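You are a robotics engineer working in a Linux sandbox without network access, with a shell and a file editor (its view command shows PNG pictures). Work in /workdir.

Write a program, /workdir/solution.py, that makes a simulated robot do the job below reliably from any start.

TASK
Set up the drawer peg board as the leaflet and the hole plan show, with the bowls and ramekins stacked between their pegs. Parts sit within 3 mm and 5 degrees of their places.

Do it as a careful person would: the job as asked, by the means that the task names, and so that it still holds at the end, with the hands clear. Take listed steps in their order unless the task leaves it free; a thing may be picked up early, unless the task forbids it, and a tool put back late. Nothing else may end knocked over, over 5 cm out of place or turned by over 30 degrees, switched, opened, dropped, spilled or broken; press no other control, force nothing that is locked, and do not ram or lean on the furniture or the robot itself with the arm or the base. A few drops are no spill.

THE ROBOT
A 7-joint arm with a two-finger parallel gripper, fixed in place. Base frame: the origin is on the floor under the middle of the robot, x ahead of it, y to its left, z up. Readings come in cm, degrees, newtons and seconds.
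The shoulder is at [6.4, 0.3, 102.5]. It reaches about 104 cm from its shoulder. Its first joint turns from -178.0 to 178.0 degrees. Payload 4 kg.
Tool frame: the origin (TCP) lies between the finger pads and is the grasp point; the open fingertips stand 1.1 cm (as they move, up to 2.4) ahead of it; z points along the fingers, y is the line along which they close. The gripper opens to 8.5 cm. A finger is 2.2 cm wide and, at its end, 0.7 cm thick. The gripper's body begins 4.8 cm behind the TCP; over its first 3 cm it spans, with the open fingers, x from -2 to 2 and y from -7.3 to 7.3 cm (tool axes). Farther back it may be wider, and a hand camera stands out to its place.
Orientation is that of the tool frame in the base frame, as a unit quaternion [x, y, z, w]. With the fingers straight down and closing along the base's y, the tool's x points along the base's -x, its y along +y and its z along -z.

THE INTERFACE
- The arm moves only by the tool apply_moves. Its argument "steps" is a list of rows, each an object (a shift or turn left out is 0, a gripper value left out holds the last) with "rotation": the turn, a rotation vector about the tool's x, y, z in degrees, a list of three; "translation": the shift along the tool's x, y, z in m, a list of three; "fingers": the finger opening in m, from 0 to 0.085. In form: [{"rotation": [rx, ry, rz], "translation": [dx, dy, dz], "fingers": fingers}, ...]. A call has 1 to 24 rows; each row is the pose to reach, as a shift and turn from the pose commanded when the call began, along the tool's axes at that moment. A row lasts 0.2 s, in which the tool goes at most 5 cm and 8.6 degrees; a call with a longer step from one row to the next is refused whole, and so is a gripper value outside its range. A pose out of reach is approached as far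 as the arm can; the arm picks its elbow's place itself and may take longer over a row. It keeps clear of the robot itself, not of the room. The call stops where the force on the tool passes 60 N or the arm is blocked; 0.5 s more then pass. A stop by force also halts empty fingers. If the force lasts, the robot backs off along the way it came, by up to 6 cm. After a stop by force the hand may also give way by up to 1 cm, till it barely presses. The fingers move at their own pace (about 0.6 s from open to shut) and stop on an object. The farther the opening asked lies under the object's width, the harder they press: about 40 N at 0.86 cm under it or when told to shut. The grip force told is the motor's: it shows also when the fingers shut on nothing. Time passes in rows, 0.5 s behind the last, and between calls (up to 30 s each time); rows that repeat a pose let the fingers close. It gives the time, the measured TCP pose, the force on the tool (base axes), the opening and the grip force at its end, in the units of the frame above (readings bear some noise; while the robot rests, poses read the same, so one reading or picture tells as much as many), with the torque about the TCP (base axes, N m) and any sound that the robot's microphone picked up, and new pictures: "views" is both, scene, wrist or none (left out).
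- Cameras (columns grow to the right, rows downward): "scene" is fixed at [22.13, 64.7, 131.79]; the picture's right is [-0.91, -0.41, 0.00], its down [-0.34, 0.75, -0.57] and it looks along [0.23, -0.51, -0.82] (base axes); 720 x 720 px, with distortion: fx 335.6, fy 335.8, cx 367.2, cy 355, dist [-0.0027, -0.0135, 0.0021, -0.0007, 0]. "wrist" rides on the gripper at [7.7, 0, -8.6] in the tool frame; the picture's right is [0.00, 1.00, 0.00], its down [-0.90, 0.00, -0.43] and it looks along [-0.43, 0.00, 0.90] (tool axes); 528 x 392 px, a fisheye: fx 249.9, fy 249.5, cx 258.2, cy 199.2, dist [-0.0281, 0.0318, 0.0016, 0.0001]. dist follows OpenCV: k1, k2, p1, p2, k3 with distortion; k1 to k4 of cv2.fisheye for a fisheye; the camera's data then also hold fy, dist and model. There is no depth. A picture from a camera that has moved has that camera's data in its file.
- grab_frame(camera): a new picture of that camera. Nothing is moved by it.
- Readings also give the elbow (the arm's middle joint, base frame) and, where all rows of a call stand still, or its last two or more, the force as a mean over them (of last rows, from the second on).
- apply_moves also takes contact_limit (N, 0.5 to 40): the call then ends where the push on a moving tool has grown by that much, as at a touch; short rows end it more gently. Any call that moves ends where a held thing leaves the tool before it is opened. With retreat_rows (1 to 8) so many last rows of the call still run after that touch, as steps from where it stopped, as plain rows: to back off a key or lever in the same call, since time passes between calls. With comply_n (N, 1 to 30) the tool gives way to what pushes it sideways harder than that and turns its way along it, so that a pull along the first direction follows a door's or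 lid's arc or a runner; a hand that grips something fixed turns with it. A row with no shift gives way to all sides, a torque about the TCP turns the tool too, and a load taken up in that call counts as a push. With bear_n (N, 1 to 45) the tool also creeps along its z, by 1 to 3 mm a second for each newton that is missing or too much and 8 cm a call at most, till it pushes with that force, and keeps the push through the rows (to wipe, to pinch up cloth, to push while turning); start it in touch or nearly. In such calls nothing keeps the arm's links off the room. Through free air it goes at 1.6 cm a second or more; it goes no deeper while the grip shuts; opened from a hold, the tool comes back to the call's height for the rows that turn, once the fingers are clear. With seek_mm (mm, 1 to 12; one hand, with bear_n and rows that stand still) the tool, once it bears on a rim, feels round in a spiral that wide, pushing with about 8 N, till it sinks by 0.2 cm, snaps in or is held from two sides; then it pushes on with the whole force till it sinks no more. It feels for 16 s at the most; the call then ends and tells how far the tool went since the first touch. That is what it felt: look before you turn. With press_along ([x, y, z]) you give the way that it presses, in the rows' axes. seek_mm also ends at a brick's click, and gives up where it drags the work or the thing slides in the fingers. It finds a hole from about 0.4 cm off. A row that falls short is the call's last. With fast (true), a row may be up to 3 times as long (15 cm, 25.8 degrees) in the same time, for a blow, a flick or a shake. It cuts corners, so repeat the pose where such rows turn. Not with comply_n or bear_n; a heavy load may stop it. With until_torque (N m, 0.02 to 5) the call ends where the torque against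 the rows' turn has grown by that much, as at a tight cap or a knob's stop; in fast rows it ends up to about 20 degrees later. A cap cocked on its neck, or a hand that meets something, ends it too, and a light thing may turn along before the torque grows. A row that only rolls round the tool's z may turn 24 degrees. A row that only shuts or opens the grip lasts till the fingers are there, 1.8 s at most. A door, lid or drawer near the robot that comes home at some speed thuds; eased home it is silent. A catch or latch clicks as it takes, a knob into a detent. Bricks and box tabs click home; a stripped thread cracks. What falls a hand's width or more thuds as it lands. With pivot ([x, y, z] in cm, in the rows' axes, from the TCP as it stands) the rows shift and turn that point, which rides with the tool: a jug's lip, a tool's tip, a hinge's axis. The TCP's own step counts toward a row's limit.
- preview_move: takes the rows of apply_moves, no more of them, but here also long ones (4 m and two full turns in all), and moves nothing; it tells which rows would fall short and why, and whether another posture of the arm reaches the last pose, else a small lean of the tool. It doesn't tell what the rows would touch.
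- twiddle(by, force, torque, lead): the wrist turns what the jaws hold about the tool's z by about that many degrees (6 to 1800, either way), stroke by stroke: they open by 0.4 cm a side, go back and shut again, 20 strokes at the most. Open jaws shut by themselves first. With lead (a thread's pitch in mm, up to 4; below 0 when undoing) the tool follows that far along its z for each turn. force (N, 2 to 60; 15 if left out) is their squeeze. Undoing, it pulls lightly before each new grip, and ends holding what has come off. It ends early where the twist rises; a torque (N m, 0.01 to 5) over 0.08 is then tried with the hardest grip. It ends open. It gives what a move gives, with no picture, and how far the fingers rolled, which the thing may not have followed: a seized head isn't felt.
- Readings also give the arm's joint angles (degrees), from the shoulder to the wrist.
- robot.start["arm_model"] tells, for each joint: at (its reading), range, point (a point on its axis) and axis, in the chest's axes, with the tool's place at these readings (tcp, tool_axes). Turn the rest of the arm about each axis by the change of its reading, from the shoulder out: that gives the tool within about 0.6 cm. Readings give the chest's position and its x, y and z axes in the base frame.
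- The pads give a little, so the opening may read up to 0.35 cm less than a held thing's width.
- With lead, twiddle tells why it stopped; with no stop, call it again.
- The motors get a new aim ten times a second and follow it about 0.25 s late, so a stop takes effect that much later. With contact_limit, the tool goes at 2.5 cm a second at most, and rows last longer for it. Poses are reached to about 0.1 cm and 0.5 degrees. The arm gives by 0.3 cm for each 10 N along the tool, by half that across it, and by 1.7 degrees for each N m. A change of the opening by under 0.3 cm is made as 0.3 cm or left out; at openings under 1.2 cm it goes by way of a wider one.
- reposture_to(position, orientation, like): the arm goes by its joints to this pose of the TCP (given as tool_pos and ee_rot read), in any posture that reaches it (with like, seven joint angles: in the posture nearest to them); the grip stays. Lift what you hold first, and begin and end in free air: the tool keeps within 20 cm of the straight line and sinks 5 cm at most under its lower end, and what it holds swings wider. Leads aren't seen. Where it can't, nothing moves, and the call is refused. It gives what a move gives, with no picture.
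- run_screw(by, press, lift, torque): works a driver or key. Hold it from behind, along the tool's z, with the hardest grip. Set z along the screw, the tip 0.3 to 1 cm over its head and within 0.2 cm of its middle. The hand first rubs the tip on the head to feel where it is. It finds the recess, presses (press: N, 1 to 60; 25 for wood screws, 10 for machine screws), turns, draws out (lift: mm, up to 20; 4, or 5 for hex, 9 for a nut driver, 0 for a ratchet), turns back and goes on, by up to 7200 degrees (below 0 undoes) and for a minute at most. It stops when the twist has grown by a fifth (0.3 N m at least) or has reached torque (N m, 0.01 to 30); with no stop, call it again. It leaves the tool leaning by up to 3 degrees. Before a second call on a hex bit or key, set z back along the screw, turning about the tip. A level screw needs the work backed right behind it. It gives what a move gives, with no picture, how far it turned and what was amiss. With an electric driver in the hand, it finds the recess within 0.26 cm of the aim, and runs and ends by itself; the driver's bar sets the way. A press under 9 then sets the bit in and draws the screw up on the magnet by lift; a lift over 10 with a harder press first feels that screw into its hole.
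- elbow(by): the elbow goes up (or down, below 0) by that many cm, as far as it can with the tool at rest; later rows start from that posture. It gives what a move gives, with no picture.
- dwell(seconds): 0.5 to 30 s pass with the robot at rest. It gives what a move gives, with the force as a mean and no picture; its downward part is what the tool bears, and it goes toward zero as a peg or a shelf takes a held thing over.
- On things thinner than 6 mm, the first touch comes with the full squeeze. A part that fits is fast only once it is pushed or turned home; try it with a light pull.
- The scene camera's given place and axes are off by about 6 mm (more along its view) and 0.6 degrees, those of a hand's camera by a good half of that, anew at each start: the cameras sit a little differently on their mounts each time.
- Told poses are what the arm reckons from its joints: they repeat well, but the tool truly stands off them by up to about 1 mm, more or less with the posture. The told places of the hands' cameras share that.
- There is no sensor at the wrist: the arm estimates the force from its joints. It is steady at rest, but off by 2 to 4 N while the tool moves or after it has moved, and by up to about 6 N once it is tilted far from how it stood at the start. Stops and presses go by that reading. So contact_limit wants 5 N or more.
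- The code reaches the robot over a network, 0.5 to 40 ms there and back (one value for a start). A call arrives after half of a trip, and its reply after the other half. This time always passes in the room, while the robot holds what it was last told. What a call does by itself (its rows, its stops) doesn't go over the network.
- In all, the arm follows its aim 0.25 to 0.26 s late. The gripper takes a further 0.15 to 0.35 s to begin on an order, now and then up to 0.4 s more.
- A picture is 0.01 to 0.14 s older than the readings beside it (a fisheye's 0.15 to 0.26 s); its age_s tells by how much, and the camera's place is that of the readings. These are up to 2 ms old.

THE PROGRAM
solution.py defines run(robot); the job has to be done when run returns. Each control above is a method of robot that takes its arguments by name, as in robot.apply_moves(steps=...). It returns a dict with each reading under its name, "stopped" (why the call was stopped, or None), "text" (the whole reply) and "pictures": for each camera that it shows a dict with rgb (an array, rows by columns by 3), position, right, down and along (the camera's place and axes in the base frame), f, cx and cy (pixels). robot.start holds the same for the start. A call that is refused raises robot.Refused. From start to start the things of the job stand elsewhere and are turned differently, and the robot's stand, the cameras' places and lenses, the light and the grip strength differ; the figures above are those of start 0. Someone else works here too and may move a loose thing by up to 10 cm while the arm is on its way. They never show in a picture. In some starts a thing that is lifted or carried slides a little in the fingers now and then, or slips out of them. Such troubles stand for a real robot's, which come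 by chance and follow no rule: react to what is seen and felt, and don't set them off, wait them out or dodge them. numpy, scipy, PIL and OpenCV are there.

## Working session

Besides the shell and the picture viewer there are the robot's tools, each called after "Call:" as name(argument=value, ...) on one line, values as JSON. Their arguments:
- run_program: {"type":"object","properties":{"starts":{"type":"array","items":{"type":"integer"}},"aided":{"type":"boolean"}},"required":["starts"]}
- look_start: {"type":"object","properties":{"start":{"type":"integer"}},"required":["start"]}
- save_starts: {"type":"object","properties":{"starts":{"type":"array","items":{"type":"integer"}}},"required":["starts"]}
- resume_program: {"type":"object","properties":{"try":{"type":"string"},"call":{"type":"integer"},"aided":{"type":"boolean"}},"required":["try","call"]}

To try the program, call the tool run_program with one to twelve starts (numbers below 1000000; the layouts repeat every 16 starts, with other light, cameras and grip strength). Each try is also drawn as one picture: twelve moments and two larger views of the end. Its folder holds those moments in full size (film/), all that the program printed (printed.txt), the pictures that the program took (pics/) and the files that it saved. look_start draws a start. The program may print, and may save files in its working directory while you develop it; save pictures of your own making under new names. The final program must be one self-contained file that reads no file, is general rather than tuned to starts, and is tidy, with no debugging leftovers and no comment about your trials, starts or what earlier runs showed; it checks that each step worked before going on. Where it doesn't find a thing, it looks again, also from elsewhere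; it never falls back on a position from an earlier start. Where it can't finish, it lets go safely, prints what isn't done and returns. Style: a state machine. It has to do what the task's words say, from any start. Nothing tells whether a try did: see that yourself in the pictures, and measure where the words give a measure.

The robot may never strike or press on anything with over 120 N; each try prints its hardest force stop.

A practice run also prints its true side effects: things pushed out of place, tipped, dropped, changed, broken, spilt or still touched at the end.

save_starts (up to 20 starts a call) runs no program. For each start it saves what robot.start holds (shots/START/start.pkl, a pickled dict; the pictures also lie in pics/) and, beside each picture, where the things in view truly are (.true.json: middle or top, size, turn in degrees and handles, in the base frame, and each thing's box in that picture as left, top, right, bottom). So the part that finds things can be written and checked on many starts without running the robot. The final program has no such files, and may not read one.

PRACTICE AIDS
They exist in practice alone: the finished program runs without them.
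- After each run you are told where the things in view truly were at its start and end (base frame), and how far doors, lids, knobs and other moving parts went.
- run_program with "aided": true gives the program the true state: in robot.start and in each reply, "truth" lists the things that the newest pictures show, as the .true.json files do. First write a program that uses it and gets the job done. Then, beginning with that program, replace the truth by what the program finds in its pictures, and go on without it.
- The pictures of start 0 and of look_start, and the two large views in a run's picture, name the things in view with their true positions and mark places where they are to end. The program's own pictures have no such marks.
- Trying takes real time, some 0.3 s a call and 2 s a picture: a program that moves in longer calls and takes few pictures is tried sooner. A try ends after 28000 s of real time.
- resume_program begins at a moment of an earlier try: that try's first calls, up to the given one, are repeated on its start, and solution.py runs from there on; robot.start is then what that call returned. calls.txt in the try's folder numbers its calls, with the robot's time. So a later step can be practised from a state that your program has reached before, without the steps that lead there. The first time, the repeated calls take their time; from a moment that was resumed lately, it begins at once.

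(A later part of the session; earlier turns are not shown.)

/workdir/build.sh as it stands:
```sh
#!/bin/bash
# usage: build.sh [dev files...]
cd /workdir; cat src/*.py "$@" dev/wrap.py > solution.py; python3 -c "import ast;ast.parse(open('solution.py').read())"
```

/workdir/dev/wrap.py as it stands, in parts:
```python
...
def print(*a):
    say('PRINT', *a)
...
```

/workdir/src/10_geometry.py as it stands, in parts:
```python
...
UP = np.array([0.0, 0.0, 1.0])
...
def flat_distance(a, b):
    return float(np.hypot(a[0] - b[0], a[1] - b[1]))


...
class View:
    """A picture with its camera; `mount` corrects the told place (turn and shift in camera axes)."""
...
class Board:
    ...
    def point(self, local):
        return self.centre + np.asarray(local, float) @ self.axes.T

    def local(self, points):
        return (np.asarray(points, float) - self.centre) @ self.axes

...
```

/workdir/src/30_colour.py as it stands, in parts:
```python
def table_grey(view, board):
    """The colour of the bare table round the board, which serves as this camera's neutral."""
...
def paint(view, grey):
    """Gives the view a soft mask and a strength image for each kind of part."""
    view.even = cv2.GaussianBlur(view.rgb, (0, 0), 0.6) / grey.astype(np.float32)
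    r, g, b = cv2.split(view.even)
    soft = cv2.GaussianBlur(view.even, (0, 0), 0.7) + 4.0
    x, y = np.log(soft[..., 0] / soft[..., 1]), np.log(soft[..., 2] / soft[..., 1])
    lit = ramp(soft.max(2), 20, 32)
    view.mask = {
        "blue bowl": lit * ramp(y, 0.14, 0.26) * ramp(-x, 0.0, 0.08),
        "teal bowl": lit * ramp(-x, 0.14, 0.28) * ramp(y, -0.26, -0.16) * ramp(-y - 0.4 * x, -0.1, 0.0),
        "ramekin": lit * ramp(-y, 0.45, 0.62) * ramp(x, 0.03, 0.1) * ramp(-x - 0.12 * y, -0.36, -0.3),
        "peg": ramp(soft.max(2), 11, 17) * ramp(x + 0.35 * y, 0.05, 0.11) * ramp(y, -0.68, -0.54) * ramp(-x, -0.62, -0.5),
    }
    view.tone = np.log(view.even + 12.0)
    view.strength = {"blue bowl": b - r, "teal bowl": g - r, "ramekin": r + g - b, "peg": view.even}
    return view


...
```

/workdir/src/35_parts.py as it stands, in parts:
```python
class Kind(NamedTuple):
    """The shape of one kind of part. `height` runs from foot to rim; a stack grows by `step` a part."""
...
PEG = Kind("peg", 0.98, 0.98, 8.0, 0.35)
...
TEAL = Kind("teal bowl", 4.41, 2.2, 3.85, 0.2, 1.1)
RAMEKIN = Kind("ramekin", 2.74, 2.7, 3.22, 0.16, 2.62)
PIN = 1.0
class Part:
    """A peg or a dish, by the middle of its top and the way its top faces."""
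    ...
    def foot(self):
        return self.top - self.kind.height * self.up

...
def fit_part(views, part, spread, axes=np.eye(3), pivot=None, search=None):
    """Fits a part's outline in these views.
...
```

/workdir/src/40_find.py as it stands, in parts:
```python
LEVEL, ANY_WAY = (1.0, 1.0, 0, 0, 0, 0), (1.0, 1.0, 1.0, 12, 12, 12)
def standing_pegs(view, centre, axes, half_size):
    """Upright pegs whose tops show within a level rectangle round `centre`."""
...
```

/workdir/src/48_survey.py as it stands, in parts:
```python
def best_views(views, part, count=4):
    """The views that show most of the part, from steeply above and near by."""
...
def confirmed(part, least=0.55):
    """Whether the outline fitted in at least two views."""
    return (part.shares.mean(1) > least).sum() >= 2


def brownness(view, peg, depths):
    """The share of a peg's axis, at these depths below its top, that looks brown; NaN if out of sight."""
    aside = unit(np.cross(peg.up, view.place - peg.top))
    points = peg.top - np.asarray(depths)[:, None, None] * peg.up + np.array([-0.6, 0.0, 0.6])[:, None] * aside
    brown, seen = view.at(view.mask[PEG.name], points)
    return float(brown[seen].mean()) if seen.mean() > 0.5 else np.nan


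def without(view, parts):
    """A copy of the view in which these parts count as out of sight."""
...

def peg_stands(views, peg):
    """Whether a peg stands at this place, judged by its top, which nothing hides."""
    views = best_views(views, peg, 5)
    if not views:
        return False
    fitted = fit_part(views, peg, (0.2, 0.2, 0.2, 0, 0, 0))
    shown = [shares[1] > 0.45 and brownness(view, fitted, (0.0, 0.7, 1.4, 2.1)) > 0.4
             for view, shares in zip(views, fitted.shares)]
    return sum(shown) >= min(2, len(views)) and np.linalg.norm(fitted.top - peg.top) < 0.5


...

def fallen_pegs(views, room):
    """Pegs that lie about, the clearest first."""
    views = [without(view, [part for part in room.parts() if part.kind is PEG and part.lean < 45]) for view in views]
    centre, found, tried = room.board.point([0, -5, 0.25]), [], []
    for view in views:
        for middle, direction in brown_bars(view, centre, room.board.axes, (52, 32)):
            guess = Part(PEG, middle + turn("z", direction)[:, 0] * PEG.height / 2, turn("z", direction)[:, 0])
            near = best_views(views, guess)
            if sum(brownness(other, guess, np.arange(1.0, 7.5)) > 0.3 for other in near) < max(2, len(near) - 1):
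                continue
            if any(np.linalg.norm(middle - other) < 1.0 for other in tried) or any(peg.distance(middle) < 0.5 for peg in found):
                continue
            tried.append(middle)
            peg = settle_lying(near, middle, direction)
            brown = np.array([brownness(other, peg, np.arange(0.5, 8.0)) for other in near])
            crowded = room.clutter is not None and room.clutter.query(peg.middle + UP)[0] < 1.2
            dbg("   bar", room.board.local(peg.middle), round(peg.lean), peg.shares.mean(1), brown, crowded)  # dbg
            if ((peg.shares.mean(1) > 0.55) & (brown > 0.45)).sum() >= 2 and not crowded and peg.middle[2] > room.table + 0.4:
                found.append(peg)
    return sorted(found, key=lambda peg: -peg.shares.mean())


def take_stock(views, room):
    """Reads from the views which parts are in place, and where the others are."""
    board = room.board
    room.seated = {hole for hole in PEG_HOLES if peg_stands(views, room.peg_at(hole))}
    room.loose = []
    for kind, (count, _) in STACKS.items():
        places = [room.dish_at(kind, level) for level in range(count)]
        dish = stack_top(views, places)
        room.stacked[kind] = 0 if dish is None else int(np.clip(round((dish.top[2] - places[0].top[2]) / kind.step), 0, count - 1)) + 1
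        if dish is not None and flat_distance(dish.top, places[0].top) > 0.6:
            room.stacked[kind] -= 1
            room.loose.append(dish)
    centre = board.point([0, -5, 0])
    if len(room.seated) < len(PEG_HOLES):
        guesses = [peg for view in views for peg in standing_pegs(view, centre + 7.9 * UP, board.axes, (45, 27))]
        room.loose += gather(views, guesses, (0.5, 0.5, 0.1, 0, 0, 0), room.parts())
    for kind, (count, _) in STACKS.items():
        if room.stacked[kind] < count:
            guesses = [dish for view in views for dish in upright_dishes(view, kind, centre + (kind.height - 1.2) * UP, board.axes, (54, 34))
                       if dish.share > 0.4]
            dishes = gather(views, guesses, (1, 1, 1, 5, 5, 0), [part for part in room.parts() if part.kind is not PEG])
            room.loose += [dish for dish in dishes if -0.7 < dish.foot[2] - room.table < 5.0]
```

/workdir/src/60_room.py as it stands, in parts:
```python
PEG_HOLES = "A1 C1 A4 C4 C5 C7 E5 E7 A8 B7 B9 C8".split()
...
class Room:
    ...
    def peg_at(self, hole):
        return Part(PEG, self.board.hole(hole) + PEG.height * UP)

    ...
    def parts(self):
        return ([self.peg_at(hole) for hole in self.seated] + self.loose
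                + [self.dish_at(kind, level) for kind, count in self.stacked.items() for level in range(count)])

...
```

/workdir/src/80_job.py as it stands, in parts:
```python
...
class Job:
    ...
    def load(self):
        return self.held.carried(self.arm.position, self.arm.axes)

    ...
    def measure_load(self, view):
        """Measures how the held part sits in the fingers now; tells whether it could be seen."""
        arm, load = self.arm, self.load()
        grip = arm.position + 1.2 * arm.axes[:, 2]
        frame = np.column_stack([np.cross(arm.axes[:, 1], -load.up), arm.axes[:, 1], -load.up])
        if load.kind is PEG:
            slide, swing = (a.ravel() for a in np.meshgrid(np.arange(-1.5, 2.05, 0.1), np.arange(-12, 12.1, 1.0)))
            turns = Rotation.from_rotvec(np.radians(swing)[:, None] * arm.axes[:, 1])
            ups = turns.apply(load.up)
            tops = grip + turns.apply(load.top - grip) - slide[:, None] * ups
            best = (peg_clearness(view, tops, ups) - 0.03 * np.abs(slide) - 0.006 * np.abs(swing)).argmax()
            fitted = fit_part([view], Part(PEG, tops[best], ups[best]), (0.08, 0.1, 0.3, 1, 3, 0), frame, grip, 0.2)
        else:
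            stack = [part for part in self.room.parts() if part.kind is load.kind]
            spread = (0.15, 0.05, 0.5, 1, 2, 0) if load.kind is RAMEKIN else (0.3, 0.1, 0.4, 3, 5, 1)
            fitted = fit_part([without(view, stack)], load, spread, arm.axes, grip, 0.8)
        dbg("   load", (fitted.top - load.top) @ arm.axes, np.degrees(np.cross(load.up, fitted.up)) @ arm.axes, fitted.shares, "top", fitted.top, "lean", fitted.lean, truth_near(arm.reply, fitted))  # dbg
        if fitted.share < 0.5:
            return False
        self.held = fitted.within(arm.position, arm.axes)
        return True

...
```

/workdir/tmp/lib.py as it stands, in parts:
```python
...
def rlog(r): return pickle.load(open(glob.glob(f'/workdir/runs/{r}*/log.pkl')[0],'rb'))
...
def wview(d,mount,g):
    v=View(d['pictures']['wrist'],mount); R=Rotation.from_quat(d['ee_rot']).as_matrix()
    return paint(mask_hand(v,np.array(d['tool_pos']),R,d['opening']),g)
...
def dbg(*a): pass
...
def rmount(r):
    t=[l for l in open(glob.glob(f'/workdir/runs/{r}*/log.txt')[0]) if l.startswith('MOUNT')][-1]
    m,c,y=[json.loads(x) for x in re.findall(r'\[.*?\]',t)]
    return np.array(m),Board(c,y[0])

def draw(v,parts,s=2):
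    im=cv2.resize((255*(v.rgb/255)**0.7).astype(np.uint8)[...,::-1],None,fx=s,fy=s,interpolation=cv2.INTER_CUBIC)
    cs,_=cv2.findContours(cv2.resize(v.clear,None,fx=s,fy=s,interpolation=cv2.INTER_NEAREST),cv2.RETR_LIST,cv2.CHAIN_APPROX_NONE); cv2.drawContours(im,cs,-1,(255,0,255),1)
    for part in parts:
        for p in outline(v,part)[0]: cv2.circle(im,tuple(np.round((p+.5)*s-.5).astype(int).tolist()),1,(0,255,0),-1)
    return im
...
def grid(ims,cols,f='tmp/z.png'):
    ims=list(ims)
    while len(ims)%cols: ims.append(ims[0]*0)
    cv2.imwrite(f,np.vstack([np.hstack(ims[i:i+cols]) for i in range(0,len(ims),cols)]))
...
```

```bash
cd /workdir && python3 - <<'EOF'
p='src/30_colour.py'; s=open(p).read()
s=s.replace('"ramekin": r + g - b,','"ramekin": r + g - 1.3 * b,')
open(p,'w').write(s)
p='src/35_parts.py'; s=open(p).read()
s=s.replace('Kind("ramekin", 2.74,','Kind("ramekin", 2.72,')
open(p,'w').write(s)
p='src/48_survey.py'; s=open(p).read()
old=s[s.index('def peg_stands'):s.index('def fallen_pegs')]
new='''def peg_near(views, peg):
    """The peg that stands at about this place, or None. It is judged by its top, which nothing hides."""
    views = best_views(views, peg, 5)
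    if not views:
        return None
    fitted = fit_part(views, peg, (0.3, 0.3, 0.1, 0, 0, 0))
    shown = [shares[1] > 0.45 and brownness(view, fitted, (0.0, 0.7, 1.4, 2.1)) > 0.4
             for view, shares in zip(views, fitted.shares)]
    dbg("   peg near", peg.top, fitted.top - peg.top, shown, fitted.shares[:, 1])  # dbg
    return fitted if sum(shown) >= max(min(2, len(views)), len(views) - 2) and np.linalg.norm(fitted.top - peg.top) < 0.5 else None


def dish_near(views, dish, grounds=()):
    """The upright dish at about this place, or None. One that is close to one of the grounds stands on it."""
    views = best_views(views, dish)
    if len(views) < 2:
        return None
    dish = fit_part(views, dish, (1, 1, 1, 0, 0, 0))
    for ground in grounds:
        if abs(dish.foot[2] - ground) < 0.5:
            dish = fit_part(views, Part(dish.kind, [*dish.top[:2], ground + dish.kind.height]), LEVEL)
    return dish if confirmed(dish, 0.5) else None


def stack_top(views, places):
    """The highest dish near any of these places, which lie one above the other; or None."""
    for place in reversed(places):
        dish = dish_near(views, place)
        if dish and dish.top[2] > place.top[2] - 0.55 * place.kind.step:
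            return dish
    return None


def gather(guesses, confirm, known):
    """Those guessed parts that are none of the known ones, and that can be confirmed."""
    def is_new(part):
        return all(flat_distance(part.top, other.top) > 0.8 * (part.kind.radius + other.kind.radius) for other in known + found)

    found = []
    for guess in sorted(guesses, key=lambda part: -part.share):
        part = is_new(guess) and confirm(guess)
        if part and is_new(part):
            found.append(part)
    return found


'''
s=s.replace(old,new)
s=s.replace('if peg_stands(views, room.peg_at(hole))','if peg_near(views, room.peg_at(hole))')
s=s.replace('room.loose += gather(views, guesses, (0.5, 0.5, 0.1, 0, 0, 0), room.parts())','room.loose += gather(guesses, lambda peg: peg_near(views, peg), room.parts())')
s=s.replace('dishes = gather(views, guesses, (1, 1, 1, 5, 5, 0), [part for part in room.parts() if part.kind is not PEG])',
 'dishes = gather(guesses, lambda dish: dish_near(views, dish, (room.table, board.centre[2])),\n                            [part for part in room.parts() if part.kind is not PEG])')
open(p,'w').write(s)
p='src/80_job.py'; s=open(p).read()
s=s.replace('''            fitted = fit_part([without(view, stack)], load, spread, arm.axes, grip, 0.8)
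''','''            fitted = fit_part([without(view, stack)], load, spread, arm.axes, grip, 0.8)
            if load.kind is RAMEKIN and abs(fitted.top[2] - load.top[2]) < 0.3 and fitted.up @ load.up > np.cos(np.radians(4)):
                dbg("   free", (fitted.top - load.top) @ arm.axes, np.degrees(np.cross(load.up, fitted.up)) @ arm.axes, fitted.shares)  # dbg
                fitted = fit_part([without(view, stack)], load, (0.15, 0.05, 0, 0, 0, 0), frame, grip, 0.4)
''')
open(p,'w').write(s)
EOF
python3 tmp/t12.py 2>&1 | grep -v "^\[" ; ./build.sh
```

```text
stock 7.651519060134888 set() dict_values([0, 0, 0])
blue bowl [-28.47  -7.06   3.5 ] 0.0 [1. 1. 1. 1.]
blue bowl [-29.2   7.    3.5] 0.0 [1.   1.   0.99 0.92]
teal bowl [26.27 -6.    2.35] 0.0 [1. 1. 1. 1.]
teal bowl [26.08 15.98  2.35] 0.0 [0.96 0.98 0.98 0.98]
teal bowl [40.29  7.83  2.35] 0.0 [0.97 1.   0.91 0.86]
ramekin [ 40.88 -10.94   1.72] 0.0 [0.92 0.9  0.9  0.62]
ramekin [-41.65  -2.78   1.72] 0.0 [0.87 0.87 0.63 0.71]
ramekin [-34.5  -20.3    1.72] 0.0 [0.54 0.53 0.38 0.38]
14 pegs
fallen [<__main__.Part object at 0x7fc337352c80>] 3.8732802867889404
peg A1 grasp 0.7 tilt 0 place 0.01 facing 120 0.3
peg C1 grasp 0.7 tilt 0 place 0.04 facing 120 0.4
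peg A4 grasp 1.4 tilt 0 place 0.0 facing 105 0.3
peg C4 grasp 1.4 tilt 0 place 0.02 facing 105 0.3
peg C5 grasp 1.4 tilt 0 place 0.35 facing 150 0.4
peg C7 grasp 1.4 tilt 0 place 0.01 facing 90 0.3
peg E5 NO DIRECT
peg E7 grasp 2.53 tilt 10 place 0.01 facing 90 0.2
peg A8 grasp 1.4 tilt 0 place 0.04 facing 90 0.3
peg B7 grasp 1.4 tilt 0 place 0.01 facing 90 0.3
blue bowl 0 grasp 2.88 tilt 31 place 0.97 facing 90 0.2
blue bowl 1 grasp 0.6 tilt 31 place 0.72 facing 90 0.2
teal bowl 0 grasp 1.73 tilt 31 place 0.85 facing -180 0.3
teal bowl 1 grasp 0.6 tilt 31 place 0.76 facing 90 0.2
teal bowl 2 grasp 0.6 tilt 31 place 0.75 facing 90 0.2
ramekin 0 grasp 0.0 tilt 0 place 5.33 facing 135 0.6
ramekin 1 grasp 0.0 tilt 0 place 3.33 facing 135 0.5
ramekin 2 grasp 0.0 tilt 0 place 0.95 facing 135 0.6
stock 9.930096864700317 set() dict_values([0, 0, 0])
blue bowl [-26.85 -10.69   3.5 ] 0.0 [0.98 1.   1.   1.  ]
blue bowl [-29.78   9.32   3.5 ] 0.0 [1.   1.   1.   0.97]
teal bowl [ 25.6  -10.54   2.35] 0.0 [1. 1. 1. 1.]
teal bowl [40.77 -3.27  2.35] 0.0 [1.   1.   1.   0.92]
teal bowl [27.9   8.22  2.35] 0.0 [1.   0.98 0.96 0.97]
ramekin [ 41.33 -15.66   1.72] 0.0 [0.99 1.   0.81 0.62]
ramekin [-38.28  -1.97   1.72] 0.0 [0.74 0.7  0.54 0.51]
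ramekin [-37.89 -18.48   1.72] 0.0 [0.74 0.44 0.6  0.48]
13 pegs
fallen [<__main__.Part object at 0x7fc3373530e0>, <__main__.Part object at 0x7fc337353230>, <__main__.Part object at 0x7fc337352a50>] 3.086228370666504
peg A1 grasp 0.7 tilt 0 place 0.03 facing 120 0.6
peg C1 grasp 5.97 tilt 15 place 0.16 facing 105 0.4
peg A4 grasp 1.4 tilt 0 place 0.02 facing 105 0.4
peg C4 grasp 1.2 tilt 0 place 0.03 facing 105 0.4
peg C5 grasp 1.4 tilt 0 place 0.36 facing 150 0.3
peg C7 grasp 1.4 tilt 0 place 0.02 facing 90 0.4
peg E5 grasp 1.4 tilt 0 place 0.04 facing 90 0.5
peg E7 grasp 1.4 tilt 0 place 0.02 facing 90 0.5
peg B9 grasp 0.7 tilt 0 place 0.02 facing 75 0.5
peg C8 grasp 0.7 tilt 0 place 0.35 facing 30 0.6
blue bowl 0 grasp 0.6 tilt 31 place 0.73 facing 90 0.4
blue bowl 1 grasp 0.6 tilt 31 place 0.72 facing 90 0.2
teal bowl 0 grasp 2.58 tilt 31 place 0.74 facing -180 0.4
teal bowl 1 grasp 0.6 tilt 31 place 0.75 facing 90 0.3
teal bowl 2 grasp 0.6 tilt 31 place 0.74 facing 90 0.3
ramekin 0 grasp 0.0 tilt 0 place 5.34 facing 135 0.7
ramekin 1 grasp 0.0 tilt 0 place 3.34 facing 135 0.7
ramekin 2 grasp 0.0 tilt 0 place 0.96 facing 135 0.6
```

```bash
cd /workdir && cat > tmp/t16.py <<'EOF'
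exec(open('tmp/lib.py').read())
ims=[]
for r in ('010_start5','010_start10'):
    L=rlog(r); m,B=rmount(r); g=table_grey(View(L[3][1]['pictures']['wrist'],m),B)
    vs=[wview(d,m,g) for t,d in L if t=='far']+[wview(L[i][1],m,g) for i in (32,33,34)]
    centre=B.point([0,-5,0])
    guesses = [peg for view in vs for peg in standing_pegs(view, centre + 7.9 * UP, B.axes, (45, 27))]
    P=gather(guesses, lambda peg: peg_near(vs, peg), [])
    for p in sorted(P,key=lambda p:B.local(p.top)[0]):
        print(B.local(p.top),p.shares[:,1],p.shares[:,0],p.shares[:,2])
    ims+=[draw(vs[k],P,1) for k in (2,6,7)]
grid(ims,3)
EOF
python3 tmp/t16.py
```

```text
[-26.44 -17.65   7.94] [1.   1.   1.   0.77 0.82] [0.82 1.   1.   0.59 0.91] [0.77 1.   1.   0.77 1.  ]
[-22.24 -17.42   7.93] [1.   0.45 0.34 0.91] [1.   1.   1.   0.82] [1.   1.   0.95 0.64]
[-18.06 -17.16   7.93] [0.86 0.91] [0.59 0.82] [1.   0.77]
[-13.92 -16.93   7.93] [0.77 0.82] [1.   0.41] [0.95 0.82]
[ -9.7  -16.68   7.98] [1.   1.   0.75] [1.   1.   0.41] [1.   1.   0.79]
[-9.64 19.87  7.84] [0.55 0.68 0.55 0.82] [0.5  0.73 0.77 0.86] [0.05 0.27 0.41 0.32]
[-7.37 19.82  7.96] [0.68 0.5  0.36 0.23] [0.73 0.64 0.86 0.82] [0.41 0.41 0.32 0.36]
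[ -5.5  -16.45   8.  ] [1.   1.   1.   0.69 0.82] [1.   1.   1.   0.27 0.5 ] [1.   1.   1.   0.83 0.64]
[ -1.31 -16.21   7.98] [1.   0.86 1.   0.65 0.82] [1.   1.   1.   0.72 0.32] [1.   1.   1.   0.62 0.64]
[  2.88 -15.97   7.97] [1.   1.   0.91 0.86] [1.   1.   1.   0.27] [1.   1.   1.   0.68]
[  7.09 -15.74   7.95] [1.   0.91 0.57 0.82] [1.   1.   1.   0.32] [0.91 1.   1.   0.59]
[ 11.28 -15.5    7.94] [1.   0.68 0.68] [1.   0.45 1.  ] [1.   0.68 0.95]
[ 15.45 -15.25   7.99] [0.77 0.91 0.8  0.  ] [0.45 1.   1.   0.77] [0.86 0.82 1.   0.93]
[ 19.62 -15.     8.01] [0.64 1.   0.73 1.  ] [1.   1.   1.   0.86] [1.   1.   0.95 0.86]
[-27.54 -21.47   7.91] [1.   0.45 1.   0.   1.  ] [0.82 1.   0.82 1.   0.  ] [0.95 1.   0.73 1.   0.57]
[-23.34 -21.48   7.94] [1.   0.82] [0.95 1.  ] [0.91 0.73]
[-19.15 -21.5    7.96] [0.95 1.  ] [1. 1.] [0.95 1.  ]
[-14.97 -21.51   7.98] [0.95 1.  ] [0.68 1.  ] [0.91 1.  ]
[-12.65  19.58   7.94] [0.59 0.55 0.68 0.36] [0.68 0.77 0.59 0.59] [0.41 0.59 0.32 0.32]
[-10.78 -21.53   7.98] [1. 1.] [1.   0.68] [1.  0.8]
[ -6.6  -21.57   7.91] [1.] [1.] [1.]
[ -2.4  -21.59   7.82] [0.73] [1.] [1.]
[  1.84 -21.6    7.87] [0.91] [1.] [1.]
[  6.06 -21.63   7.81] [0.86] [1.] [1.]
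[ 10.26 -21.67   7.87] [0.95] [1.] [1.]
[ 14.44 -21.64   8.  ] [0.77 1.  ] [1. 1.] [0.86 1.  ]
[ 18.64 -21.64   7.99] [1. 1.] [1. 1.] [1. 1.]
```

View /workdir/tmp/z.png

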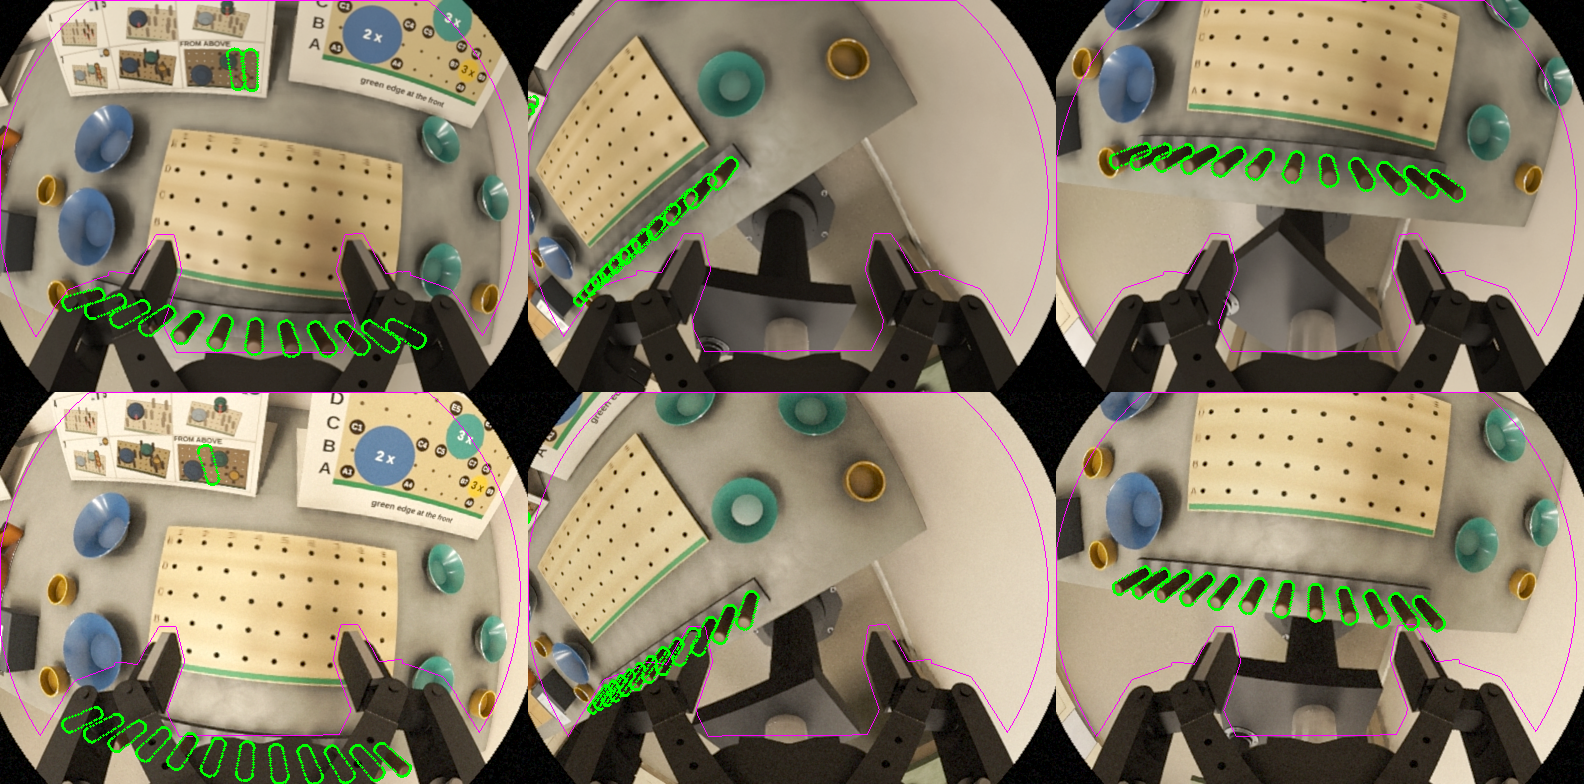

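```bash
cd /workdir && python3 - <<'EOF'
p='src/48_survey.py'; s=open(p).read()
s=s.replace('''board.axes, (45, 27))]
        room.loose += gather(guesses, lambda peg: peg_near(views, peg), room.parts())''','''board.axes, (45, 27))
                   if peg.share > 0.75]
        room.loose += gather(guesses, lambda peg: peg_near(views, peg), room.parts())[:len(PEG_HOLES) - len(room.seated)]''')
open(p,'w').write(s)
EOF
python3 tmp/t12.py 2>&1 | grep -E "pegs|stock" ; ./build.sh
```

```text
stock 8.873989820480347 set() dict_values([0, 0, 0])
12 pegs
stock 9.224375009536743 set() dict_values([0, 0, 0])
12 pegs
```

Call:
run_program(starts=[0,1], aided=true)

```text
start 0: the program ran to its end; ended at 862 s after 448 calls; force stops 0; side effects: none; picture: runs/011_start0/film.png
truly, at the start (base frame, cm): drawer peg board middle [51.8, 38.1, 74.7], turned -58.0 degrees; drawer peg middle [17.5, 41.8, 78.9], turned -46.0 degrees; drawer peg middle [20.4, 38.8, 78.9], turned -46.0 degrees; drawer peg middle [23.3, 35.8, 78.9], turned -46.0 degrees; drawer peg middle [26.2, 32.8, 78.9], turned -46.0 degrees; drawer peg middle [29.1, 29.8, 78.9], turned -46.0 degrees; drawer peg middle [32.1, 26.7, 78.9], turned -46.0 degrees; drawer peg middle [35.0, 23.7, 78.9], turned -46.0 degrees; drawer peg middle [37.9, 20.7, 78.9], turned -46.0 degrees; drawer peg middle [40.8, 17.7, 78.9], turned -46.0 degrees; drawer peg middle [43.7, 14.7, 78.9], turned -46.0 degrees; drawer peg middle [46.7, 11.6, 78.9], turned -46.0 degrees; drawer peg middle [49.6, 8.6, 78.9], turned -46.0 degrees; blue dessert bowl middle [25.5, 51.4, 76.6], turned -45.0 degrees; blue dessert bowl middle [35.2, 61.2, 76.6], turned -46.0 degrees; teal dip bowl middle [64.0, 12.4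, 76.0], turned -45.0 degrees
truly, at the end (base frame, cm): drawer peg board middle [51.8, 38.1, 74.7], turned -58.0 degrees; drawer peg middle [52.8, 29.3, 79.0], turned -90.0 degrees; drawer peg middle [51.6, 23.8, 79.0], turned -114.0 degrees; drawer peg middle [36.8, 47.6, 79.0], turned -79.0 degrees; drawer peg middle [43.6, 51.8, 79.0], turned -58.0 degrees; drawer peg middle [58.4, 28.0, 79.0], turned -6.0 degrees; drawer peg middle [43.2, 37.4, 79.0], turned 15.0 degrees; drawer peg middle [50.0, 41.7, 79.0], turned 21.0 degrees; drawer peg middle [52.1, 38.2, 79.0], turned 72.0 degrees; drawer peg middle [56.3, 31.4, 79.0], turned -44.0 degrees; drawer peg middle [57.1, 22.5, 79.0], turned -50.0 degrees; drawer peg middle [58.8, 42.4, 79.0], turned 0.0 degrees; drawer peg middle [63.1, 35.6, 79.0], turned -24.0 degrees; blue dessert bowl middle [43.3, 44.5, 78.1], turned -69.0 degrees; blue dessert bowl middle [43.1, 44.3, 79.2], turned -64.0 degrees; teal dip bowl middle [57.4, 36.9, 77.5], turned -28.0 degrees
cal [-0.41  0.12 -0.01] [-0.04 -0.09  0.15] 0.16
survey: seated 0 stacked [0, 0, 0] loose PPPPPPPPPPBBTTTRRR
   setback CHOOSE (Kind(name='peg', radius=0.98, foot_radius=0.98, height=8.0, lip=0.35, step=0.0), 'B9') -> SURVEY call 187
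survey: seated 10 stacked [0, 0, 0] loose PPBBTTTRR
   placed 0 [-0.03 -0.15 -0.07] 0.79 [0.88] ['truth-mine [ 0.15 -0.07  0.05] tilt 0']
   placed 1 [ 0.02 -0.34 -0.11] 0.54 [0.84] ['truth-mine [ 0.07 -0.12  0.08] tilt 0']
   placed 0 [-0.03 -0.11 -0.14] 1.06 [0.8] ['truth-mine [ 0.03 -0.04  0.09] tilt 0']
   placed 1 [-0.02  0.07 -0.19] 0.86 [0.81] ['truth-mine [-0.13 -0.11 -0.95] tilt 0']
   placed 2 [-0.1  -0.03 -0.14] 1.16 [0.72] ['truth-mine [-0.06 -0.13 -2.1 ] tilt 0']
   placed 0 [ 0.08 -0.05 -0.1 ] 1.42 [0.69] []
   setback APPROACH (Kind(name='ramekin', radius=2.72, foot_radius=2.7, height=3.22, lip=0.16, step=2.62), 1) -> CHOOSE call 340
   setback GRASP (Kind(name='ramekin', radius=2.72, foot_radius=2.7, height=3.22, lip=0.16, step=2.62), 1) -> SURVEY call 346
survey: seated 12 stacked [2, 3, 1] loose RR
   placed 1 [-0.08 -0.04 -0.18] 3.73 [0.88] []
   halted: the arm fell short
   setback APPROACH (Kind(name='ramekin', radius=2.72, foot_radius=2.7, height=3.22, lip=0.16, step=2.62), 2) -> RECOVER call 380
   halted: the arm fell short
   setback RECOVER (Kind(name='ramekin', radius=2.72, foot_radius=2.7, height=3.22, lip=0.16, step=2.62), 2) -> RECOVER call 381
survey: seated 12 stacked [2, 3, 2] loose R
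   placed 2 [-0.07  0.06 -0.  ] 1.78 [0.9] []
survey: seated 11 stacked [2, 3, 3] loose p
   examined [-16.58  20.79  -0.41] 118 -61 0.35 []
   setback EXAMINE (Kind(name='peg', radius=0.98, foot_radius=0.98, height=8.0, lip=0.35, step=0.0), 'B7') -> CHOOSE call 432
   setback CHOOSE (Kind(name='peg', radius=0.98, foot_radius=0.98, height=8.0, lip=0.35, step=0.0), 'B7') -> SURVEY call 432
survey: seated 12 stacked [2, 3, 3] loose 
PRINT The peg board is set up.

start 1: the program ran to its end; ended at 811 s after 423 calls; force stops 0; side effects: none; picture: runs/011_start1/film.png
truly, at the start (base frame, cm): drawer peg board middle [43.8, 36.5, 74.7], turned -47.0 degrees; drawer peg middle [19.0, 38.7, 78.9], turned -50.0 degrees; drawer peg middle [21.7, 35.5, 78.9], turned -50.0 degrees; drawer peg middle [24.4, 32.3, 78.9], turned -50.0 degrees; drawer peg middle [27.1, 29.1, 78.9], turned -50.0 degrees; drawer peg middle [29.8, 25.9, 78.9], turned -50.0 degrees; drawer peg middle [32.5, 22.6, 78.9], turned -50.0 degrees; drawer peg middle [35.2, 19.4, 78.9], turned -50.0 degrees; drawer peg middle [37.9, 16.2, 78.9], turned -50.0 degrees; drawer peg middle [40.6, 13.0, 78.9], turned -50.0 degrees; drawer peg middle [43.3, 9.8, 78.9], turned -50.0 degrees; drawer peg middle [46.0, 6.5, 78.9], turned -50.0 degrees; drawer peg middle [48.7, 3.3, 78.9], turned -50.0 degrees; blue dessert bowl middle [18.4, 51.6, 76.6], turned -45.0 degrees; blue dessert bowl middle [29.5, 60.5, 76.6], turned -43.0 degrees; teal dip bowl middle [58.1, 13.9, 76.0], turned 128.0 degrees
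truly, at the end (base frame, cm): drawer peg board middle [43.8, 36.5, 74.7], turned -47.0 degrees; drawer peg middle [27.3, 43.0, 79.0], turned -65.0 degrees; drawer peg middle [52.2, 27.9, 79.0], turned -150.0 degrees; drawer peg middle [51.9, 22.2, 79.0], turned -144.0 degrees; drawer peg middle [33.1, 48.5, 79.0], turned -106.0 degrees; drawer peg middle [35.4, 34.2, 79.0], turned -116.0 degrees; drawer peg middle [41.3, 39.7, 79.0], turned 12.0 degrees; drawer peg middle [43.9, 36.7, 79.0], turned 78.0 degrees; drawer peg middle [49.4, 30.8, 79.0], turned 26.0 degrees; drawer peg middle [49.9, 42.2, 79.0], turned 1.0 degrees; drawer peg middle [55.3, 36.3, 79.0], turned 7.0 degrees; drawer peg middle [46.2, 22.5, 79.0], turned -2.0 degrees; drawer peg middle [46.5, 28.1, 79.0], turned -13.0 degrees; blue dessert bowl middle [34.1, 41.4, 78.1], turned 100.0 degrees; blue dessert bowl middle [34.1, 41.6, 79.2], turned -162.0 degrees; teal dip bowl middle [49.6, 36.5, 77.5], turned 154.0 degrees
cal [0.02 0.09 0.21] [-0.04 -0.24 -0.97] 0.15
survey: seated 0 stacked [0, 0, 0] loose PPPPPPPPPPBBTTTRR
   setback INSERT (Kind(name='peg', radius=0.98, foot_radius=0.98, height=8.0, lip=0.35, step=0.0), 'C1') -> INSERT call 56
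   setback CHOOSE (Kind(name='peg', radius=0.98, foot_radius=0.98, height=8.0, lip=0.35, step=0.0), 'B9') -> SURVEY call 197
survey: seated 10 stacked [0, 0, 0] loose PPBBTTTRR
   placed 0 [-0.68  0.13  0.01] 1.04 [0.88] ['truth-mine [ 0.01  0.11 -0.06] tilt 0']
   setback RELEASE (Kind(name='blue bowl', radius=5.91, foot_radius=2.9, height=5.0, lip=0.2, step=1.1), 0) -> SURVEY call 262
survey: seated 12 stacked [0, 0, 0] loose BBTTTRRR
   placed 0 [-0.14 -0.04  0.04] 1.54 [0.89] ['truth-mine [-0.02 -0.01 -0.08] tilt 0']
   placed 1 [-0.38  0.1   0.05] 0.88 [0.87] ['truth-mine [ 0.04 -0.04 -0.09] tilt 0']
   placed 0 [ 0.05  0.08 -0.15] 1.15 [0.88] ['truth-mine [-0.12  0.05  0.09] tilt 0']
   placed 1 [-0.05  0.04 -0.26] 1.17 [0.82] ['truth-mine [-0.07  0.05 -0.9 ] tilt 0']
   placed 2 [-0.06 -0.11 -0.23] 1.52 [0.76] ['truth-mine [ 0.05  0.16 -2.03] tilt 0']
   placed 0 [ 0.14 -0.18 -0.26] 3.23 [0.68] []
   placed 1 [ 0.02  0.   -0.08] 3.02 [0.74] []
   placed 2 [0.2  0.08 0.08] 2.5 [0.98] []
survey: seated 12 stacked [2, 3, 3] loose 
PRINT The peg board is set up.
```

```bash
cd /workdir; ls runs/011_start0 runs/011_start0/film; grep -n -A12 "## SET_DOWN" runs/011_start1/log.txt | head -5; awk '/## CHOOSE.*blue/{c++} c>=1' runs/011_start1/log.txt | cut -c1-230 | sed -e "s/(Kind(name='\([a-z ]*\)'[^)]*)/(\1/" | head -60
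```

```text
runs/011_start0:
calls.txt
film
film.png
log.pkl
log.txt
pics
printed.txt
solution.py

runs/011_start0/film:
00_0s.png
01_40s.png
02_68s.png
03_104s.png
04_152s.png
05_213s.png
06_267s.png
07_371s.png
08_513s.png
09_664s.png
10_739s.png
11_862s.png
508:## SET_DOWN (Kind(name='blue bowl', radius=5.91, foot_radius=2.9, height=5.0, lip=0.2, step=1.1), 0)
509-  [256] apply_ n=2 t=484.2 p=[29.75, 46.45, 91.43] F=[-0.3, 0.5, -1.4] op=0.43 q=[75, 48, -5, 66, 28, 87, -43]   
510-  [257] apply_ n=16 t=488.0 p=[29.75, 46.5, 84.12] F=[-0.7, -0.1, -1.2] op=0.43 q=[75, 54, -6, 70, 30, 79, -48]   
511-  [258] apply_ n=6 t=489.7 p=[29.72, 46.45, 82.99] F=[-0.4, 0.4, -0.8] op=0.43 q=[75, 54, -6, 70, 30, 78, -49]   
512-  [259] apply_ n=10 t=492.2 p=[29.74, 46.44, 81.99] F=[-1.7, 0.9, -0.4] op=0.43 q=[75, 55, -6, 71, 30, 77, -49]   
## CHOOSE (blue bowl, 0)
## APPROACH (blue bowl, 0)
  [278] preview_move {'stopped': None, 'text': 'every row is in reach', 'every row is in reach': ''}
  [279] apply_ n=16 t=530.0 p=[28.05, 36.56, 87.92] F=[-1.8, 0.7, 1.0] op=2.57 q=[50, 21, -23, 134, 94, 22, -27] PIC  
   found [0.13 0.04 0.  ] [0.89] [34.05 41.93 80.44] ['truth-mine [-0.15  0.07  0.06] tilt 0']
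## GRASP (blue bowl, 0)
  [280] apply_ n=2 t=531.2 p=[27.89, 36.37, 84.75] F=[-0.3, 0.6, 1.1] op=2.57 q=[45, 28, -30, 136, 108, 29, -41]   
  [281] apply_ n=9 t=533.5 p=[29.35, 37.72, 81.47] F=[0.4, 2.4, 2.0] op=2.57 q=[44, 36, -31, 134, 117, 34, -47]   
  [282] apply_ n=2 t=535.0 p=[29.36, 37.74, 81.5] F=[0.8, 3.2, 2.2] op=0.4 q=[44, 36, -31, 134, 118, 34, -47]   
  [283] apply_ n=4 t=536.4 p=[29.32, 37.69, 83.0] F=[-0.7, 3.0, -1.4] op=0.4 q=[44, 32, -30, 133, 112, 30, -42]   
  [284] apply_ n=7 t=538.5 p=[29.38, 37.66, 90.84] F=[-0.5, 2.3, -1.7] op=0.4 q=[41, 18, -31, 128, 74, 24, -4] PIC  
   load [-0.15 -0.06  0.21] [ 2.56 -0.07 -0.04] [[0.85]] top [34.21 41.79 89.6 ] lean 2.65 ['truth-mine [-0.23  0.08  0.  ] tilt 2']
## CARRY (blue bowl, 0)
  [285] preview_move {'stopped': None, 'text': 'every row is in reach', 'every row is in reach': ''}
  [286] apply_ n=17 t=542.8 p=[30.01, 46.11, 90.78] F=[-0.1, -0.7, -0.4] op=0.4 q=[70, 50, -17, 66, 38, 90, -50] PIC  
   board 15 21 [0.03 0.02 0.01] 0.05 0.09
   load [0.03 0.   0.1 ] [-0.24  0.96  0.64] [[0.95]] top [34.31 41.28 89.75] lean 1.19 ['truth-mine [-0.15  0.2   0.05] tilt 0']
## SET_DOWN (blue bowl, 0)
  [287] apply_ n=2 t=543.9 p=[30.08, 46.15, 90.9] F=[-0.3, -0.1, -1.6] op=0.4 q=[70, 51, -17, 65, 37, 91, -48]   
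  [288] apply_ n=16 t=547.6 p=[29.98, 46.07, 83.56] F=[0.1, -0.4, -0.7] op=0.4 q=[70, 56, -16, 69, 38, 83, -53]   
  [289] apply_ n=6 t=549.3 p=[30.01, 46.15, 82.47] F=[-0.4, 0.6, -0.4] op=0.4 q=[70, 57, -16, 69, 38, 82, -53]   
  [290] apply_ n=10 t=551.9 p=[30.03, 46.11, 81.53] F=[0.4, 1.0, 0.1] op=0.4 q=[69, 58, -17, 70, 40, 82, -54]   
   set down at [ 0.02  0.   -0.07]
## RELEASE (blue bowl, 0)
  [291] apply_ n=2 t=553.2 p=[30.03, 46.11, 81.53] F=[0.0, 0.9, 1.1] op=1.39 q=[69, 58, -17, 70, 40, 82, -54]   
  [292] apply_ n=5 t=554.7 p=[28.96, 47.37, 84.05] F=[0.4, 0.1, 0.4] op=1.39 q=[71, 57, -17, 66, 38, 86, -53]   
  [293] apply_ n=5 t=556.2 p=[28.91, 47.34, 87.71] F=[-1.2, 1.1, -2.3] op=1.39 q=[71, 54, -18, 65, 38, 90, -51] PIC  
   placed 0 [-0.14 -0.04  0.04] 1.54 [0.89] ['truth-mine [-0.02 -0.01 -0.08] tilt 0']
## CHOOSE (blue bowl, 0)
## APPROACH (blue bowl, 1)
  [294] preview_move {'stopped': None, 'text': 'every row is in reach', 'every row is in reach': ''}
  [295] apply_ n=24 t=561.9 p=[26.73, 52.88, 88.0] F=[-0.6, 0.9, 0.5] op=2.61 q=[40, 38, -42, 110, 76, 25, 23]   
  [296] apply_ n=3 t=563.0 p=[26.74, 52.88, 88.01] F=[-0.6, 0.9, 0.5] op=2.61 q=[40, 38, -42, 110, 76, 25, 23] PIC  
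   found [0.04 0.06 0.  ] [1.] [29.63 60.41 79.02] ['truth-mine [-0.13  0.09 -0.02] tilt 0']
  [297] apply_ n=7 t=565.0 p=[26.74, 52.8, 83.12] F=[-0.4, 2.6, 1.4] op=2.61 q=[45, 41, -34, 112, 94, 20, 4] PIC  
   found [0.03 0.04 0.  ] [0.87] [29.67 60.46 79.02] ['truth-mine [-0.17  0.04 -0.02] tilt 0']
## GRASP (blue bowl, 1)
  [298] apply_ n=9 t=567.4 p=[27.41, 54.49, 80.08] F=[-0.5, 1.7, 0.6] op=2.61 q=[46, 47, -34, 110, 102, 22, -1]   
  [299] apply_ n=2 t=568.9 p=[27.41, 54.52, 80.13] F=[-0.7, 2.7, 0.7] op=0.4 q=[46, 47, -34, 110, 102, 22, -1]   
  [300] apply_ n=4 t=570.2 p=[27.36, 54.46, 81.58] F=[-0.7, 0.1, -0.2] op=0.4 q=[46, 45, -33, 109, 96, 21, 4]   
  [301] apply_ n=8 t=572.4 p=[27.34, 54.49, 90.91] F=[-1.1, 1.6, -2.0] op=0.4 q=[37, 38, -47, 105, 67, 30, 33] PIC  
   load [-0.23 -0.08  0.43] [1.29 0.47 0.28] [[0.92]] top [29.87 60.51 89.45] lean 1.37 ['truth-mine [-0.33 -0.17  0.15] tilt 2']
## CARRY (blue bowl, 1)
  [302] preview_move {'stopped': None, 'text': 'every row is in reach', 'every row is in reach': ''}
  [303] apply_ n=24 t=578.0 p=[30.07, 46.29, 91.17] F=[-0.6, 0.0, -0.7] op=0.4 q=[69, 50, -19, 66, 38, 91, -49]   
  [304] apply_ n=4 t=579.4 p=[30.1, 46.26, 91.21] F=[0.6, 0.3, -1.6] op=0.4 q=[69, 50, -19, 65, 37, 91, -49] PIC  
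   board 12 15 [-0.01 -0.   -0.  ] 0.1 0.13
   load [ 0.04 -0.05  0.06] [-0.61  0.8   0.51] [[0.96]] top [34.36 41.29 89.8 ] lean 1.15 ['truth-mine [-0.21  0.3   0.2 ] tilt 1']
## SET_DOWN (blue bowl, 1)
  [305] apply_ n=2 t=580.5 p=[30.05, 46.19, 91.3] F=[0.4, 0.2, -0.7] op=0.4 q=[68, 50, -19, 65, 37, 92, -48]   
  [306] apply_ n=14 t=583.8 p=[30.04, 46.3, 85.12] F=[-0.5, 0.2, -0.5] op=0.4 q=[68, 55, -18, 68, 38, 85, -51]   
  [307] apply_ n=6 t=585.5 p=[30.01, 46.18, 83.92] F=[0.4, 0.5, 0.8] op=0.4 q=[68, 55, -18, 69, 38, 84, -52]   
  [308] apply_ n=9 t=587.9 p=[30.05, 46.25, 83.06] F=[-0.6, 2.3, -1.2] op=0.4 q=[68, 56, -18, 69, 38, 83, -52]   
   set down at [-0.    0.03 -0.04]
## RELEASE (blue bowl, 1)
  [309] apply_ n=2 t=589.2 p=[30.05, 46.26, 83.03] F=[-0.1, 0.6, 1.1] op=1.39 q=[68, 56, -17, 69, 38, 83, -52]   
  [310] apply_ n=5 t=590.7 p=[29.05, 47.52, 85.61] F=[-0.7, -0.4, -0.9] op=1.39 q=[69, 56, -19, 65, 38, 87, -51]   
  [311] apply_ n=5 t=592.2 p=[29.07, 47.45, 87.72] F=[-0.9, 0.5, -1.0] op=1.39 q=[69, 54, -19, 64, 37, 89, -50] PIC  
   placed 1 [-0.38  0.1   0.05] 0.88 [0.87] ['truth-mine [ 0.04 -0.04 -0.09] tilt 0']
## CHOOSE (blue bowl, 1)
```

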